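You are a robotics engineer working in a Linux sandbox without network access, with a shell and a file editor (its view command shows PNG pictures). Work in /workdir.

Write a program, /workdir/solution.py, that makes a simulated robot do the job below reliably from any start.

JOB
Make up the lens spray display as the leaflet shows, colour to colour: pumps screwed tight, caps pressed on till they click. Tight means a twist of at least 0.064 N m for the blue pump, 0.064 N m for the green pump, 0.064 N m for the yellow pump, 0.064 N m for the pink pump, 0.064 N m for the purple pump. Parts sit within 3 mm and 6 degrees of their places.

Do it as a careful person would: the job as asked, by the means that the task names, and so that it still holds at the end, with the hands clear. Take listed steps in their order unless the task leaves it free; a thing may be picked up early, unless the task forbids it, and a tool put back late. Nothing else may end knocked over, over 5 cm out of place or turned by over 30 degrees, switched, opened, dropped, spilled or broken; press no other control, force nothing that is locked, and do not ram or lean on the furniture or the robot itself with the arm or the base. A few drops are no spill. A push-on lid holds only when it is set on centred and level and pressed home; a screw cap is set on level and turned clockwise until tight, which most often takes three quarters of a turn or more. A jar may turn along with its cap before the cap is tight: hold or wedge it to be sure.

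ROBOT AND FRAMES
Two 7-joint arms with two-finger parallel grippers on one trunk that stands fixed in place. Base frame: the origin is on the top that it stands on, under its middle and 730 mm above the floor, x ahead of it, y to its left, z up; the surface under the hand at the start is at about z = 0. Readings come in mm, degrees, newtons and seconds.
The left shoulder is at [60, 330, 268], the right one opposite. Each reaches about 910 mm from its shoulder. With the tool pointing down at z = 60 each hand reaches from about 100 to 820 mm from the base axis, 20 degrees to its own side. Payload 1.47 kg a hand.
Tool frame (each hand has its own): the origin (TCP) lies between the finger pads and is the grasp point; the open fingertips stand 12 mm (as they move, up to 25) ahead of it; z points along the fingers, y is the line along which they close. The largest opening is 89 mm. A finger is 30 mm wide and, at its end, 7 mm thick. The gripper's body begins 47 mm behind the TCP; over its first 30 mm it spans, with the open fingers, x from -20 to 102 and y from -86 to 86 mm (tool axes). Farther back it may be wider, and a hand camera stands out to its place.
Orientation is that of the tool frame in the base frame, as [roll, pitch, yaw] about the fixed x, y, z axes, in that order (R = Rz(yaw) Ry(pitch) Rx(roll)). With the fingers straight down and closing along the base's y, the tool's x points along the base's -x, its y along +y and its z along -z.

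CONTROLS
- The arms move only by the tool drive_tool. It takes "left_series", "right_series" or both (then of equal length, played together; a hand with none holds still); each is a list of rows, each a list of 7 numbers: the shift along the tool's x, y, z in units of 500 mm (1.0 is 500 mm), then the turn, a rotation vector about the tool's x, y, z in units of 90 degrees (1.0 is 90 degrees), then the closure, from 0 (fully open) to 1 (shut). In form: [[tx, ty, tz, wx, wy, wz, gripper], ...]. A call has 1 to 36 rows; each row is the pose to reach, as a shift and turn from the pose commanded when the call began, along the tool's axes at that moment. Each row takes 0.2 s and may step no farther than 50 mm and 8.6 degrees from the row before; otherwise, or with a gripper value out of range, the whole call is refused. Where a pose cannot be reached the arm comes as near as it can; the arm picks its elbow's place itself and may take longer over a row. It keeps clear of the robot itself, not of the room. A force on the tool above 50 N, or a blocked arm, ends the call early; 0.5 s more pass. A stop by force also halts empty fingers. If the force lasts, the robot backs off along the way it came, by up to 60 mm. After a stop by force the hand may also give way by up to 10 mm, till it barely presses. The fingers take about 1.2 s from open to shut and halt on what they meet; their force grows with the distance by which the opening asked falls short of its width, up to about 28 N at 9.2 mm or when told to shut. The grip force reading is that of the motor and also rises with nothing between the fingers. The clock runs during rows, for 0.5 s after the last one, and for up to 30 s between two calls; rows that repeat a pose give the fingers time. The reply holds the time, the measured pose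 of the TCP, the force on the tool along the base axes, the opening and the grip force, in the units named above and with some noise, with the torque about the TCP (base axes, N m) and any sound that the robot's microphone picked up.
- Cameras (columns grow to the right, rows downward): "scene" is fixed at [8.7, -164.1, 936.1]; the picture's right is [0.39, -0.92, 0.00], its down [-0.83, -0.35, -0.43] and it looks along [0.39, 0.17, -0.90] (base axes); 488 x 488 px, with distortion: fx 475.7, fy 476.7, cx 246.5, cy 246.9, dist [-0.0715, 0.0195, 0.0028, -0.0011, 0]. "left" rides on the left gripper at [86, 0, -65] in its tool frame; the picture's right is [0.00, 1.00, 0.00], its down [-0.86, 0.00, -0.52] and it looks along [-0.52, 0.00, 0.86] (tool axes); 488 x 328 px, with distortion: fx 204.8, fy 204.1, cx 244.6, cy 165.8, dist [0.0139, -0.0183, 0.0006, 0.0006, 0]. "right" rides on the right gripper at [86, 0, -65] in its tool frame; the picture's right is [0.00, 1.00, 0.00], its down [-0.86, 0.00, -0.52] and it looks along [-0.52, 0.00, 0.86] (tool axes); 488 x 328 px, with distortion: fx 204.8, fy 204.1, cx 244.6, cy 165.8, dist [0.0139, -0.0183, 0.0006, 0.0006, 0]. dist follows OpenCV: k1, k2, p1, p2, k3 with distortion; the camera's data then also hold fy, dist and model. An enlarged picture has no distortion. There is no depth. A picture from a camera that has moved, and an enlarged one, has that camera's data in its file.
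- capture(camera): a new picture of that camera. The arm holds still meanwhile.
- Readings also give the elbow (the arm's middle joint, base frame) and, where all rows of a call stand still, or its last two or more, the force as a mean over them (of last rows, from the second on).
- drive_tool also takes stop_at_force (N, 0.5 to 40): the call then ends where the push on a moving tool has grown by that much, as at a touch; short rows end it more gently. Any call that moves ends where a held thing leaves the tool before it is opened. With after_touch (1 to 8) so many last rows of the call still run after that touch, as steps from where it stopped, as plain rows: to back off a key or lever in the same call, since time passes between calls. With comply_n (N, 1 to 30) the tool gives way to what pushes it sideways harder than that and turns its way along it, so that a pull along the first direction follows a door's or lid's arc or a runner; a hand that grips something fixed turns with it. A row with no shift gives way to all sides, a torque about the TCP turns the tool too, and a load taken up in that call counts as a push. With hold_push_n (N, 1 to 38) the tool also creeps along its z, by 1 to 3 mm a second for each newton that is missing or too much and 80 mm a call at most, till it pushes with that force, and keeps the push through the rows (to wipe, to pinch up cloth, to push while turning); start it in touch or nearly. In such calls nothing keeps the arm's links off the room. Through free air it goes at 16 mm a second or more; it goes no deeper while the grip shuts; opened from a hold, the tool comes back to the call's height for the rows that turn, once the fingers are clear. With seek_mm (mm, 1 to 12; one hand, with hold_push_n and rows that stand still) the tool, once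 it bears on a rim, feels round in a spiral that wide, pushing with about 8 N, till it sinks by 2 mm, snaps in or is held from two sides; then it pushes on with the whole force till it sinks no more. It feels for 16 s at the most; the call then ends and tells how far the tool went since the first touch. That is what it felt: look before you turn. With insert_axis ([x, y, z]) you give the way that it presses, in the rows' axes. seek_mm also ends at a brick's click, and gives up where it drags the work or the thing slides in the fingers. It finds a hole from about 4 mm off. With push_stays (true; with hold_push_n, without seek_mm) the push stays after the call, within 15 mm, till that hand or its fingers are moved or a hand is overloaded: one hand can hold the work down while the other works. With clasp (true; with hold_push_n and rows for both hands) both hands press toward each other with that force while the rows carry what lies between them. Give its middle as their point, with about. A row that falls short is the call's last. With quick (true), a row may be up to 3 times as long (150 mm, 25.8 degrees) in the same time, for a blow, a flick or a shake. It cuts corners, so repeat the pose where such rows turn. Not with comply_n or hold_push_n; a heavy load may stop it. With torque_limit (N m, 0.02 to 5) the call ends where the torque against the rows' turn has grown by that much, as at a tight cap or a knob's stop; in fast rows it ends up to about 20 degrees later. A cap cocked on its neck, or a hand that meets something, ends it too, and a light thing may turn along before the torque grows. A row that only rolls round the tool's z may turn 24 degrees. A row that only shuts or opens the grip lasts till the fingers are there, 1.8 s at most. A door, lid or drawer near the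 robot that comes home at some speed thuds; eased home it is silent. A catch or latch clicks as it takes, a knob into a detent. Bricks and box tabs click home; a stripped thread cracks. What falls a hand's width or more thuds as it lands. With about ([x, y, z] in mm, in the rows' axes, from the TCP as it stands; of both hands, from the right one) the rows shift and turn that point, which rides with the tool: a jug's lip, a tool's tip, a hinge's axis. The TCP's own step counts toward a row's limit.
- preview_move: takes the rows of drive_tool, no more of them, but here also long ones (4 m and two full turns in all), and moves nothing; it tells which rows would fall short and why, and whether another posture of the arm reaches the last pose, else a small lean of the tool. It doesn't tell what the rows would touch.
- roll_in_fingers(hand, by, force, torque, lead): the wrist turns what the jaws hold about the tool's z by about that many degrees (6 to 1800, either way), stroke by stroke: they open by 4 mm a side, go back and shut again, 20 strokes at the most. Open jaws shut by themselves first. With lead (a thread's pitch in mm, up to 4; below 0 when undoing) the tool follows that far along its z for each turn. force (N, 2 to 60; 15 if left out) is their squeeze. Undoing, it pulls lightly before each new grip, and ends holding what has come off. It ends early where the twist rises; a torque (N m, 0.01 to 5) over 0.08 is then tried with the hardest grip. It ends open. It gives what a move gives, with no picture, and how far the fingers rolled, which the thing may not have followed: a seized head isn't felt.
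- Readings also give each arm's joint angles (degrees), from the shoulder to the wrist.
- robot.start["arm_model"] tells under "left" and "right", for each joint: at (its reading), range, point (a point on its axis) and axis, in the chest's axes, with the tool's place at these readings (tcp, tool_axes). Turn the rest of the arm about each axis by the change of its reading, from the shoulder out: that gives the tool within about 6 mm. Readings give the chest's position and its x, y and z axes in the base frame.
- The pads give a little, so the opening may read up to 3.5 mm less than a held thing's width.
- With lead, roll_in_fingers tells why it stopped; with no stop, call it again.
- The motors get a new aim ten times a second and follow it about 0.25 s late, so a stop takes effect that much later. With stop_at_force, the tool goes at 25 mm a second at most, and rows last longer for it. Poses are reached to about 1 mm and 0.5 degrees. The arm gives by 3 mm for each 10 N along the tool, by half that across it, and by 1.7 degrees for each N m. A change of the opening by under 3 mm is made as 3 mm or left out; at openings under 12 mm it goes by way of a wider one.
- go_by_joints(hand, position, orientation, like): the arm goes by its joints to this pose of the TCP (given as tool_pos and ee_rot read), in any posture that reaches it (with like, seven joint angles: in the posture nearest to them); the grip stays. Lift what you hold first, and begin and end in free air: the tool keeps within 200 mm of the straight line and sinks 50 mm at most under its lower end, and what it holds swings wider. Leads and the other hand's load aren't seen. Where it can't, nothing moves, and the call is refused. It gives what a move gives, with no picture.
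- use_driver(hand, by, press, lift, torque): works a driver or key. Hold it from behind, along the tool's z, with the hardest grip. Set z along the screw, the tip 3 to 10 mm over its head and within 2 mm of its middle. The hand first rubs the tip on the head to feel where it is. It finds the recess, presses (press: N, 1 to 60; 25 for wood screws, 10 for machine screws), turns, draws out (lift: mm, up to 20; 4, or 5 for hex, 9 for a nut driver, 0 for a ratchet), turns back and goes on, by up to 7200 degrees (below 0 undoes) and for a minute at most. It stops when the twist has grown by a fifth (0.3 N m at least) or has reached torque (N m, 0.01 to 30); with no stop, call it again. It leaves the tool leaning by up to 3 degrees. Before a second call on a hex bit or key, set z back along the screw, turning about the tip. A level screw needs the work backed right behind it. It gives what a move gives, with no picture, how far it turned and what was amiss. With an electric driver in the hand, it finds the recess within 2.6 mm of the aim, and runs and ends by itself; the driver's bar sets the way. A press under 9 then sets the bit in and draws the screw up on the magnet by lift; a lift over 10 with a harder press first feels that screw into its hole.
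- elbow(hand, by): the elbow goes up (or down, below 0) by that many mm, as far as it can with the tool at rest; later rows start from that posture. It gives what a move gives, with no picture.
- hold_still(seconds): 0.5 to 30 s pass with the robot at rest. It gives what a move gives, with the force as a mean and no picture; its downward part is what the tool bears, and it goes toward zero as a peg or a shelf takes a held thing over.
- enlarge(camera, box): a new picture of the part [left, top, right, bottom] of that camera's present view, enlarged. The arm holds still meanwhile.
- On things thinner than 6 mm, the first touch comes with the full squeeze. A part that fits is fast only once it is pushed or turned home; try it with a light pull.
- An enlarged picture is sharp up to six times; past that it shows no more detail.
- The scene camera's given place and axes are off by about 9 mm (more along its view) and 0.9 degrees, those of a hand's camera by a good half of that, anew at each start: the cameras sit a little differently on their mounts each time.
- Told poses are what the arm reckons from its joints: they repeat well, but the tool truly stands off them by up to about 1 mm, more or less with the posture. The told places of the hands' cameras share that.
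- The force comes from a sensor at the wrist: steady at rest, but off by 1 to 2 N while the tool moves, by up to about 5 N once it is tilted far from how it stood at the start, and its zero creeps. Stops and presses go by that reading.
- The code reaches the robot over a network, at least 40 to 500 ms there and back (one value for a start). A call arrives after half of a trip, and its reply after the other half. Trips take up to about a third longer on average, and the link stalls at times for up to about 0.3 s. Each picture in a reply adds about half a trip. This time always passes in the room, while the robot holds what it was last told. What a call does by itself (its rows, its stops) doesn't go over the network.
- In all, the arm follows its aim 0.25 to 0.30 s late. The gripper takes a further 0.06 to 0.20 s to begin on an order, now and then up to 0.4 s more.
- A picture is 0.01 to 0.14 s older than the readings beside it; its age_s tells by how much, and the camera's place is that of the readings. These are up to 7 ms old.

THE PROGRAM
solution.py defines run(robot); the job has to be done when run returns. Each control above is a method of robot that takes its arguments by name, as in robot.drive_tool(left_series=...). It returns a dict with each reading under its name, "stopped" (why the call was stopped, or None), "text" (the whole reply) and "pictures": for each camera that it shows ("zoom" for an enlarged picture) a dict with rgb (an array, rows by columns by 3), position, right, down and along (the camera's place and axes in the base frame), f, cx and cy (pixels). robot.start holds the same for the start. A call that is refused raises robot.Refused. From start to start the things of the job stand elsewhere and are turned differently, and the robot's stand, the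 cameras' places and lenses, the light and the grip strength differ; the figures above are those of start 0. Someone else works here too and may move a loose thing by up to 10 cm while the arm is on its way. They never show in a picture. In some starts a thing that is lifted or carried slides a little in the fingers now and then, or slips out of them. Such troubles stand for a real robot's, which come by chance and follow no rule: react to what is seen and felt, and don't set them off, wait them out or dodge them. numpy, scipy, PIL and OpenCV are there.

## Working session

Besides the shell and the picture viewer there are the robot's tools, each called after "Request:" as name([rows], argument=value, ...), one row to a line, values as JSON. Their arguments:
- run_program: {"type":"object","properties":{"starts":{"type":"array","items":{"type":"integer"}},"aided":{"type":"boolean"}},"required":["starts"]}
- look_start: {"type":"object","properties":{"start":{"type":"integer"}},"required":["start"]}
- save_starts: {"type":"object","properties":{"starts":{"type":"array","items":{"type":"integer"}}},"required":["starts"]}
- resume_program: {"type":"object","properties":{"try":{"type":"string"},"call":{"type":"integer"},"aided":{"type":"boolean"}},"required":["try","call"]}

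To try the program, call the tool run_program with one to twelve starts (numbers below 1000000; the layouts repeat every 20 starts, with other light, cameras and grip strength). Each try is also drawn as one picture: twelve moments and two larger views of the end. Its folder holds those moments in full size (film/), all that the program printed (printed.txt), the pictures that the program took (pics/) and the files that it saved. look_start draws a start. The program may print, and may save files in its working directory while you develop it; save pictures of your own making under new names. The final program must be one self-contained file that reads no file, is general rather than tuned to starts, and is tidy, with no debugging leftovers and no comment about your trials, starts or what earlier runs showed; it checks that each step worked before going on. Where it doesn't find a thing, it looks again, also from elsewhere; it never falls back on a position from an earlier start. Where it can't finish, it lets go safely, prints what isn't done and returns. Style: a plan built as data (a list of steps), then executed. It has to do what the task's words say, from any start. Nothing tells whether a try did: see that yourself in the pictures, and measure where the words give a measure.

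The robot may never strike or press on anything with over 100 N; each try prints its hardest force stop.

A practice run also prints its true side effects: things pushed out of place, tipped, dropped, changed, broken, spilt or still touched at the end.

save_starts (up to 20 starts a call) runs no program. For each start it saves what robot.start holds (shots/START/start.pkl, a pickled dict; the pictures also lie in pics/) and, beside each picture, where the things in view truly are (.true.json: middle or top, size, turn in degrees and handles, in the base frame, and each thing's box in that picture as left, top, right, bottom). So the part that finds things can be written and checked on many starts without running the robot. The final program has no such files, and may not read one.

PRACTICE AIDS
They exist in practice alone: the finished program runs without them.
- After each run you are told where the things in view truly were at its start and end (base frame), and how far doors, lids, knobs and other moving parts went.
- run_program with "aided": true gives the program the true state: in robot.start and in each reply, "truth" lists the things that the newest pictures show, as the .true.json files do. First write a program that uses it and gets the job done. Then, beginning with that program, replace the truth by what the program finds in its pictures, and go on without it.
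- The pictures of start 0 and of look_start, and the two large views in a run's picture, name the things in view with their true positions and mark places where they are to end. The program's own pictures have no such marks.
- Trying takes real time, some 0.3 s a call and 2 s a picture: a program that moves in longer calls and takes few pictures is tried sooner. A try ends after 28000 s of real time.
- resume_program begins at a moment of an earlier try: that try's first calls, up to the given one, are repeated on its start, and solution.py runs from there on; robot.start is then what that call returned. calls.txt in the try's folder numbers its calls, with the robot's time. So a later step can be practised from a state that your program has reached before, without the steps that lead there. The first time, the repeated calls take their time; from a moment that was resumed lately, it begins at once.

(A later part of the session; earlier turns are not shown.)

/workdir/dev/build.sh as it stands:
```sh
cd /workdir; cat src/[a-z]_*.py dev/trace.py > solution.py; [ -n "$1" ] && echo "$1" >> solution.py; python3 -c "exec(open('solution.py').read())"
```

```bash
cd /workdir && bash dev/build.sh "LIMIT=1300" && wc -l solution.py src/*.py && cat src/i_steps.py src/j_plan.py
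```

```text
  2160 solution.py
   205 src/a_geometry.py
   302 src/b_motion.py
   302 src/c_vision.py
   129 src/d_models.py
   203 src/e_finding.py
   208 src/f_bench.py
   196 src/g_grasps.py
   276 src/h_handling.py
   175 src/i_steps.py
    83 src/j_plan.py
  4239 total


# ---------------------------------------------------------------- the steps

TIGHT_TWIST = 0.11      # N m
SCREW_OPENING = 32.0
SCREW_HOLDS = 36.0, 30.5    # the TCP's first and least height over the shoulder


def survey(bench, *_):
    """Looks the table over with both hands, sets the cameras right and finds everything."""
    for hand in bench.hands:
        if hand.height < 310:
            hand.rise(320 - hand.height)
    bench.park(bench.hands[1])
    views = [view for more in bench.tour() for view in more]
    bench.move(bench.block, calibrate(views))
    for thing in (bench.holder, bench.card):
        score, pose = bench.find(thing, views)
        if score < LIKELY:
            raise Trouble(f"the {thing} is not found")
        thing.pose, thing.lost = pose, False
    bench.stand.pose = flat(*bench.card.pose[:2, 3], heading(bench.card.pose[:, 0]))
    leaflets = find_leaflets(views)
    if not leaflets:
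        raise Trouble("the leaflet is not found")
    bench.fixtures = MAST + PEDESTALS + [solid for pose in leaflets for solid in Thing("leaflet").solids(pose)]
    bench.fixtures = bench.fixtures + find_clutter(views, bench.solids(), leaflets)
    bench.surveyed = True
    for part in bench.parts.values():
        bench.refind(part, views)


def clear_round_block(bench, *_):
    """Lays aside the parts that the fingers can get at now, but could not once the display stands."""
    seated = [solid for part in bench.parts.values() for solid in part.solids(bench.block.pose @ seat_of(part))]
    for part in bench.parts.values():
        if part.kind != "bottle" and not part.lost and norm(part.pose[:3, 3] - bench.block.pose[:3, 3]) < 220:
            others = bench.solids(bench.holder, *bench.parts.values())
            if not len(pick_costs(others + seated, part, AMPLE_GAP)[0]):
                lay_aside(bench, part, AMPLE_GAP)


def place(bench, part, insist):
    """Fetches a part and lowers it into its seat; gives the hand, which still holds it, its pose and what was heard."""
    hand = fetch(bench, part, spins(part, bench.block.pose @ seat_of(part)), insist)
    return hand, *insert(bench, hand)


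def seat_bottle(bench, bottle, insist):
    hand, pose, _ = place(bench, bottle, insist)
    let_go(bench, hand, pose)
    confirm(bench, hand, bottle)


def fit_pump(bench, pump, insist):
    if bench.parts["bottle", pump.colour] not in bench.done:
        raise Trouble("its bottle is not in its pocket")
    if not pump.base:
        hand, pose, _ = place(bench, pump, insist)
        let_go(bench, hand, pose)
        bench.put_on_block(pump)
    screw(bench, pump)


def screwing_stroke(bench, pump):
    """A hand, its posture over the pump and the turn that it has room for from there."""
    low = bench.block.pose @ POCKETS[pump.colour] @ shift(z=SHOULDER + SCREW_HOLDS[1] - 1)
    options = []
    for hand in bench.nearer_first(low):
        space, arm = bench.space(hand, SCREW_OPENING, pump), hand.arm
        clockwise = np.sign(arm.axes[6] @ arm.tool_upright[:3, 2])
        for posture in [p for yaw in (0, 180) for p in space.postures(down_to(low @ aim(yaw)), hand.joints)[:1]]:
            postures = np.tile(posture, (65, 1))
            postures[:, 6] = clockwise * np.arange(-160, 161, 5)
            free = (space.hand_gap(shift(z=-HOVER) @ arm.tool(postures)) > 3) & (space.link_gap(postures) > 0)
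            runs = np.flatnonzero(np.diff(np.r_[0, free, 0])).reshape(-1, 2)
            options += [(5.0 * (end - first - 1), hand, postures[first]) for first, end in runs]
        if max([angle for angle, *_ in options], default=0) >= 120:
            break
    angle, hand, posture = max(options, key=lambda option: option[0], default=(0, None, None))
    if angle < 30:
        raise Trouble(f"there is no room to turn the {pump}")
    return hand, posture, angle


def stands_down(bench, hand, pump):
    """Whether the collar of a pump between the open fingers is seen to be down on its bottle."""
    views = bench.look(hand, apply(pump.pose, pump.corners))
    score, height = offset_from(bench, views, sight_block(bench, hand, views), pump)
    return score > UNLIKELY and height < 2.5


def screw(bench, pump):
    """Turns a pump that stands on its bottle clockwise till it is down and twice holds the twist asked."""
    hand, posture, stroke = screwing_stroke(bench, pump)
    hand.grip(SCREW_OPENING)
    bench.travel(hand, [posture])
    yaw, before, home = heading(hand.pose[:, 0]) + 180, bench.block.pose, POCKETS[pump.colour] @ shift(z=SHOULDER)
    foot = (sight_block(bench, hand, bench.look(hand, apply(pump.pose, pump.corners))) @ home)[:3, 3]
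    if differ(before, bench.block.pose, 10, 5):
        raise Trouble("the block is not where it was")
    pump.pose = bench.block.pose @ home
    hold, turned, stops = SCREW_HOLDS[0], 0.0, 0
    while turned < 1500 and stops < 4:
        start = shift(*foot + (0, 0, hold)) @ aim(yaw)
        expect_free(hand.line(shift(z=max(0, hand.height - start[2, 3])) @ start, start, stop_at_force=5))
        hand.grip(0)
        if not fills(pump, hand):
            hand.grip(SCREW_OPENING)
            bench.take_off_block(pump)
            raise Trouble(f"the {pump} is not on its bottle")
        wrist = hand.joints[6]
        angle, pace = (min(stroke, 60), 6) if stops else (stroke, 12)
        stopped = hand.roll(angle, pace, hold_push_n=4, torque_limit=TIGHT_TWIST)["stopped"]
        angle, hold = abs(hand.joints[6] - wrist), max(SCREW_HOLDS[1], hand.height - foot[2])
        hand.grip(SCREW_OPENING)
        if stopped and "torque" not in stopped:
            raise Trouble(stopped)
        turned, stops = turned + angle, (stops * (angle < 45) + 1) * bool(stopped)
        if stops > 1 and (turned > 640 or stands_down(bench, hand, pump)):
            return expect_free(hand.rise(HOVER))
        hand.roll(-angle, 24)
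    raise Trouble(f"the {pump} does not come down tight")


def press_cap(bench, cap, insist):
    if bench.parts["pump", cap.colour] not in bench.done:
        raise Trouble("its pump is not screwed on")
    hand, pose, heard = place(bench, cap, insist)
    for force in (10, 14):
        if "snap" not in heard:
            heard += hand.rise(-10, pace=1, stop_at_force=force)["text"]
    let_go(bench, hand, pose)
    confirm(bench, hand, cap)
    if "snap" not in heard:
        cap.base = None
        raise Trouble(f"the {cap} did not click")


def put_holder_back(bench, *_):
    home = bench.holder_home
    if home is not None and differ(home, bench.holder.pose, 5, 3) and not slide_holder(bench, home):
        raise Trouble("no hand can get at the holder")


def slot_card(bench, card, insist):
    hand, pose, _ = place(bench, card, insist)
    let_go(bench, hand, pose)
    bench.put_on_block(card)


def inspect(bench, *_):
    """Looks at the display from in front, to see that all is still where it was put."""
    block = bench.block.pose
    for hand, aside in product(bench.nearer_first(block), (0, 80, -80)):
        eye = lookout(*apply(block, (aside, -190, 350)), heading(block[:, 1]), 10)
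        postures = bench.space(hand, FULL_OPENING).postures([eye], hand.joints)
        if len(postures) and not hand.load:
            hand.grip(FULL_OPENING)
            bench.travel(hand, postures)
            views = bench.look(hand, apply(block @ SLOT, bench.card.corners * (1.2, 30, 1)))
            seen = sight_block(bench, hand, views)
            for part in bench.riders(bench.block):
                if part.kind in ("cap", "card"):
                    check_seated(bench, views, seen, part)
            return
    raise Trouble("no hand gets in front of the display")


def withdraw(bench, *_):
    for hand in bench.hands:
        if hand.load:
            unload(bench, hand)
        bench.park(hand)


# ---------------------------------------------------------------- the plan

MOST_TRIES = 8
MOST_SEARCHES = 3


@dataclass
class Step:
    """Steps of one stage may be done in any order."""
    stage: int
    action: object
    part: Thing = None
    tries: int = 0
    trouble: str = "it was not tried"

    def __str__(self):
        return self.action.__name__.replace("_", " ") + (f" ({self.part})" if self.part else "")

    @property
    def subject(self):
        return self.part or self.action


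def make_plan(bench):
    return [Step(1, survey),
            Step(2, clear_round_block),
            *[Step(3, seat_bottle, bench.parts["bottle", colour]) for colour in COLOURS],
            *[Step(4, fit_pump, bench.parts["pump", colour]) for colour in COLOURS],
            *[Step(5, press_cap, bench.parts["cap", colour]) for colour in COLOURS],
            Step(6, put_holder_back),
            Step(7, slot_card, bench.card),
            Step(8, inspect),
            Step(9, withdraw)]


def recover(bench):
    """After a trouble: gets the hands up and, but for the card, empty."""
    for hand in bench.hands:
        part = hand.load
        if part and not fills(part, hand):
            hand.load, part.pose, part.lost = None, None, True
        if not hand.load and hand.closure > 0.99:
            hand.grip(hand.width + 10)
        if hand.height < (235 if part is bench.card else 165):
            hand.rise(HOVER)
    for hand in bench.hands:
        if hand.load and hand.load is not bench.card:
            unload(bench, hand)


def execute(bench, plan):
    """Does the steps stage by stage; one that meets trouble goes to the end of its stage."""
    troubled = False
    while pending := [step for step in plan if step.subject not in bench.done and step.tries < MOST_TRIES]:
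        step = min(pending, key=lambda step: (step.stage, step.tries))
        if step.stage > 1 and not bench.surveyed:
            break
        step.tries += 1
        try:
            if troubled:
                recover(bench)
            wanted = [thing for thing in bench.things if thing.lost
                      and thing.searches < (MOST_SEARCHES if thing in (step.part, bench.block) else 1)]
            if bench.surveyed and wanted:
                bench.search(wanted)
            step.action(bench, step.part, step.tries > 1)
            bench.done.add(step.subject)
            troubled = False
        except Trouble as trouble:
            step.trouble, troubled = str(trouble), True


def run(robot):
    bench = Bench(robot)
    plan = make_plan(bench)
    execute(bench, plan)
    undone = [step for step in plan if step.subject not in bench.done]
    for step in undone:
        print(f"Not done: {step}, since {step.trouble}.")
    if not undone:
        print("The display is made up.")
```

```bash
cd /workdir && cat src/h_handling.py
```

```text
# ---------------------------------------------------------------- taking and putting down

def take(bench, way, thing, *onward):
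    """Goes over a thing, looks where it is now, and shuts the fingers on it."""
    hand, planned = way.hand, thing.pose @ way.grasp
    hand.grip(best_opening(bench, hand, thing, planned))
    bench.travel(hand, reaching(bench, hand, thing, planned, *onward))
    views = (bench.look_with_both if is_lying_pump(thing) else bench.look)(hand, apply(thing.pose, thing.corners))
    bench.refind(thing, views)
    bench.watch(views, thing)
    tool = thing.pose @ way.grasp
    if thing.lost or differ(planned, tool, 10, 10):
        raise Trouble(f"the {thing} is not where it was")
    if bench.space(hand, hand.width, thing).hand_gap([tool])[0] < 0.5:
        raise Trouble(f"there is less room round the {thing} than it seemed")
    if hand.line(*down_to(tool), stop_at_force=5)["stopped"]:
        if differ(hand.pose, tool, 3, 2):
            thing.failed, thing.lost = (*thing.failed, tool), True
            raise Trouble(f"the hand did not get down to the {thing}")
        hand.rise(1.5)
    error, opening = inverse(tool) @ hand.pose, hand.width
    hand.grip(0)
    if not fills(thing, hand):
        thing.failed, thing.lost = (*thing.failed, tool), True
        hand.grip(opening)
        raise Trouble(f"the fingers did not shut on the {thing} as they should")
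    hand.load, hand.grasp = thing, way.grasp @ shift(error[0, 3], 0, error[2, 3])


def fills(thing, hand):
    """Whether the fingers stand as they do when they hold this thing."""
    width = GRIPS[thing.kind].width
    return max(1.2, width - 4) < hand.width < width + 2.5


def lift(bench, way, thing):
    take(bench, way, thing)
    for rider in bench.riders(thing):
        rider.base = None
    expect_free(way.hand.line(down_to(way.hand.pose)[0]))
    check_load(way.hand)


def bring(bench, hand, goals):
    """Carries the load to where it hangs over the best of the goals, and gives that goal."""
    part = hand.load
    way = best_way(bench, part, goals, AMPLE_GAP) or best_way(bench, part, goals, LEAST_GAP)
    if way is None:
        raise Trouble(f"the {part} cannot be put there as it is held")
    bench.travel(hand, reaching(bench, hand, part, way.goal @ hand.grasp))
    return way.goal


def check_load(hand):
    if not fills(hand.load, hand):
        raise Trouble(f"the {hand.load} has left the fingers")


def note_slide(bench, hand):
    """Looks from two sides how the load sits in the fingers by now."""
    if hand.load.kind in ("bottle", "pump"):
        views = bench.look_with_both(hand, apply(hand.load_pose, hand.load.corners))
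        hand.grasp = match_in_hand(views[1::2], hand.load, hand.pose, hand.grasp, bench.solids())


def let_go(bench, hand, pose):
    """Opens the fingers on a load that has come to rest at a pose, and draws the hand back."""
    thing = hand.load
    hand.grip(best_opening(bench, hand, thing, hand.pose))
    bench.move(thing, pose)
    hand.load, thing.failed = None, ()
    expect_free(hand.rise(HOVER))


def put_down(bench, hand, goals):
    """Sets the load down at one of the goals, and looks how it has come to rest."""
    part, goal = hand.load, bring(bench, hand, goals)
    check_load(hand)
    bench.watch(bench.look(hand))
    end = goal @ hand.grasp
    if not hand.line(shift(z=HOVER) @ end, shift(z=15) @ end, stop_at_force=4)["stopped"]:
        hand.line(shift(z=-4) @ end, pace=2, stop_at_force=2.5)
    if hand.height > end[2, 3] + 25:
        raise Trouble(f"the {part} met something before it was down")
    let_go(bench, hand, goal)
    bench.refind(part, bench.look(hand, apply(goal, part.corners)), SURE)


def unload(bench, hand):
    """Frees a hand: its load goes where it came from or to an open place, if need be just as it is held."""
    part = hand.load
    places = [part.pose] + [place for place in islice(resting_places(bench, part), 10) if bench.rng.random() < 0.6]
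    goals = np.vstack([spins(part, place) for place in places])
    if best_way(bench, part, goals, LEAST_GAP) is None:
        goals = np.array([flat(x, y) @ aim(yaw) @ inverse(hand.grasp)
                          for x, y, _ in open_spots(bench, part) for yaw in range(0, 360, 90)])
        low = min(apply(goals[0], part.corners)[:, 2].min(), (goals[0] @ hand.grasp)[2, 3] - 27)
        goals = shift(z=1 - low) @ goals
    put_down(bench, hand, goals)


def lay_aside(bench, part, least_gap, onward=None):
    """Moves a part to an open place, one from which it can go on to the onward goals; tells whether it could."""
    if not len(pick_costs(bench.solids(part), part, least_gap)[0]):
        return False
    for place in islice(resting_places(bench, part), 14):
        goals = spins(part, place)
        way = best_way(bench, part, goals, least_gap)
        if way and (onward is None or part.pose[2, 2] < -0.7 or best_way(bench, part, onward, least_gap, place)):
            lift(bench, way, part)
            put_down(bench, way.hand, goals)
            return True
    return False


def slide_holder(bench, goal):
    """Slides the pump holder over the table; tells whether a hand could."""
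    holder = bench.holder
    way = best_way(bench, holder, goal[None], LEAST_GAP)
    if way is None or not len(reaching(bench, way.hand, holder, holder.pose @ way.grasp, goal @ way.grasp)):
        return False
    hand = way.hand
    take(bench, way, holder, goal @ way.grasp)
    if bench.holder_home is None:
        bench.holder_home = holder.pose
    hand.rise(2.5)
    hand.line(shift(z=2.5) @ goal @ hand.grasp, pace=5, turn_pace=1.5, stop_at_force=7)
    hand.rise(-3)
    let_go(bench, hand, flat(*hand.load_pose[:2, 3], heading(hand.load_pose[:, 0])))
    views = bench.look(hand)
    bench.refind(holder, views)
    bench.watch(views, holder)
    return True


def make_room(bench, part, least_gap):
    """Moves the holder or a loose part that keeps the fingers from a part; tells whether it did."""
    holder = bench.holder
    picks, costs = (values[:60] for values in pick_costs(bench.solids(part, holder), part, least_gap))
    carries = any(other.pose[2, 3] > HOLDER_HEIGHT - 5 for other in bench.parts.values() if not (other.base or other.lost))
    if len(picks) and not carries and np.isinf(crowding(holder.solids(), part, picks, least_gap)).any():
        poses, travel = slides(bench)
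        totals = travel / 12 + [(costs + crowding(holder.solids(pose), part, picks, least_gap)).min() for pose in poses]
        for k in np.argsort(totals)[:4]:
            if np.isfinite(totals[k]) and travel[k] and slide_holder(bench, poses[k]):
                return True
    loose = [other for other in bench.parts.values() if not (other is part or other.base or other.lost)]
    for other in sorted(loose, key=lambda other: norm(other.pose[:3, 3] - part.pose[:3, 3]))[:2]:
        if len(pick_costs(bench.solids(part, other), part, least_gap)[0]) and lay_aside(bench, other, least_gap):
            return True
    return False


def fetch(bench, part, goals, insist):
    """Takes up a part so that it can go to one of the goals, and gives the hand. If it is hard to get at,
    that is put off, unless insist is set: then it is first laid elsewhere, or room is made."""
    for hand in bench.hands:
        if hand.load is part:
            return hand
    if part.lost:
        raise Trouble(f"the {part} is not found")
    for least_gap in (AMPLE_GAP, LEAST_GAP):
        for _ in range(3):
            if way := best_way(bench, part, goals, least_gap):
                lift(bench, way, part)
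                return way.hand
            if not insist:
                raise Trouble(f"the {part} is hard to get at")
            if part is bench.card or not (lay_aside(bench, part, least_gap, goals) or make_room(bench, part, least_gap)):
                break
    raise Trouble(f"no hand can get at the {part}")


# ---------------------------------------------------------------- fitting parts to the display

@dataclass
class Seat:
    """How high over its pocket's floor a kind of part is let go, and how far it has gone in by then.

    A stout part that meets a rim feels round for the opening. A slender one would tip in the fingers;
    it is raised and tried again a little to one side, along the tool's x or y."""
    height: float
    depth: float
    feels: bool = True
    asides: tuple = ((0, 0),) * 3


SEATS = {"bottle": Seat(0, 20),
         "pump": Seat(BOTTLE_HEIGHT, TUBE_LENGTH, False, ((0, 0), (4, 0), (-4, 0), (0, 0))),
         "cap": Seat(SHOULDER + COLLAR_HEIGHT, PUMP_HEIGHT - COLLAR_HEIGHT),
         "card": Seat(0, 20, False, ((0, 0), (0, 0.9), (0, -0.9), (2, 0), (-2, 0), (0, 1.8), (0, -1.8)))}


def seat_of(part):
    """Where a part is let go, in the block's frame."""
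    return POCKETS.get(part.colour, SLOT) @ shift(z=SEATS[part.kind].height)


def sight_block(bench, hand, views):
    """The block's pose as the hand that took the views has to take it, the arm's own small errors included.
    Where they show it poorly, the other hand looks too."""
    block = bench.block
    if match_in_place(views, block, bench.hiders(block))[0] < SURE:
        bench.refind(block, views + bench.look(bench.other(hand), apply(block.pose, block.corners)), 0.25)
    else:
        bench.refind(block, views)
    if block.lost:
        raise Trouble("the block is not where it was")
    return fit(views, block.edges, block.pose, (2, 2, 0.7, 0.15, 0.15, 1), (2.5, 1.5, 1), bench.hiders(block))


def hang_over_seat(bench, hand):
    """Carries the load over its seat, wherever the block is by now; gives its goal in the block's frame."""
    for _ in range(3):
        before = bench.block.pose
        goal = inverse(before) @ bring(bench, hand, spins(hand.load, before @ seat_of(hand.load)))
        views = bench.look(hand)
        sight_block(bench, hand, views)
        bench.watch(views, bench.block)
        if not differ(before, bench.block.pose, 10, 5):
            return goal
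    raise Trouble("the block does not stay in its place")


def insert(bench, hand):
    """Lowers the load into its seat till it bears; gives its pose there and what was heard."""
    part, seat = hand.load, SEATS[hand.load.kind]
    goal = hang_over_seat(bench, hand)
    for along_x, along_y in seat.asides:
        over = shift(z=seat.depth + 10) @ bench.block.pose @ goal
        above = shift(z=max(0, hand.height - (over @ hand.grasp)[2, 3])) @ over
        if hand.line(above @ hand.grasp, over @ hand.grasp, stop_at_force=4)["stopped"]:
            hand.rise(10)
        check_load(hand)
        views = bench.look(hand, np.vstack([apply(shift(z=z) @ over, part.corners) for z in (0, -25)]))
        pose = sight_block(bench, hand, views) @ goal
        end = pose @ hand.grasp
        end[:3, 3] += apply(turn(z=heading(end[:, 1]) - 90), (along_x, along_y, 0))
        heard = hand.line(shift(z=seat.depth + 5) @ end, shift(z=-7) @ end, pace=2.5, stop_at_force=3)["text"]
        if seat.feels and hand.height > end[2, 3] + seat.depth / 2:
            heard += hand.rise(end[2, 3] - 7 - hand.height, pace=2, stop_at_force=7)["text"]
        if seat.feels and hand.height > end[2, 3] + seat.depth / 2:
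            heard += hand.drive([hand.pose] * 3, hold_push_n=5, seek_mm=3, insert_axis=(-hand.pose[2, :3]).tolist())["text"]
            heard += hand.rise(end[2, 3] - 7 - hand.height, pace=2.5, stop_at_force=3)["text"]
        check_load(hand)
        if hand.height < end[2, 3] + 10:
            return bench.block.pose @ goal, heard
        hand.rise(end[2, 3] + seat.depth + 12 - hand.height, pace=10)
        note_slide(bench, hand)
    raise Trouble(f"the {part} does not go into its place")


def offset_from(bench, views, block_pose, part):
    """How well a part on the block is seen at its pose, and how much higher than that it stands."""
    pose = block_pose @ inverse(bench.block.pose) @ part.pose
    guesses = [pose @ shift(z=z) for z in np.arange(-3, 13, 1.5)]
    score, found = match(views, outline(part.kind, part.colour, pale="any"), guesses, (0.6, 0.6, 3, 1, 1, 1),
                         bench.hiders(part), 1.2)
    return score, (inverse(pose) @ found)[2, 3]


def check_seated(bench, views, block_pose, part):
    """Makes sure that a part sits on the block where it should."""
    score, height = offset_from(bench, views, block_pose, part)
    if score < UNLIKELY or abs(height) > 6:
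        bench.take_off_block(part)
        raise Trouble(f"the {part} does not sit in its place")


def confirm(bench, hand, part):
    """Looks whether a part that was let go sits where it should."""
    bench.put_on_block(part)
    views = bench.look(hand, apply(part.pose, part.corners))
    check_seated(bench, views, sight_block(bench, hand, views), part)
```

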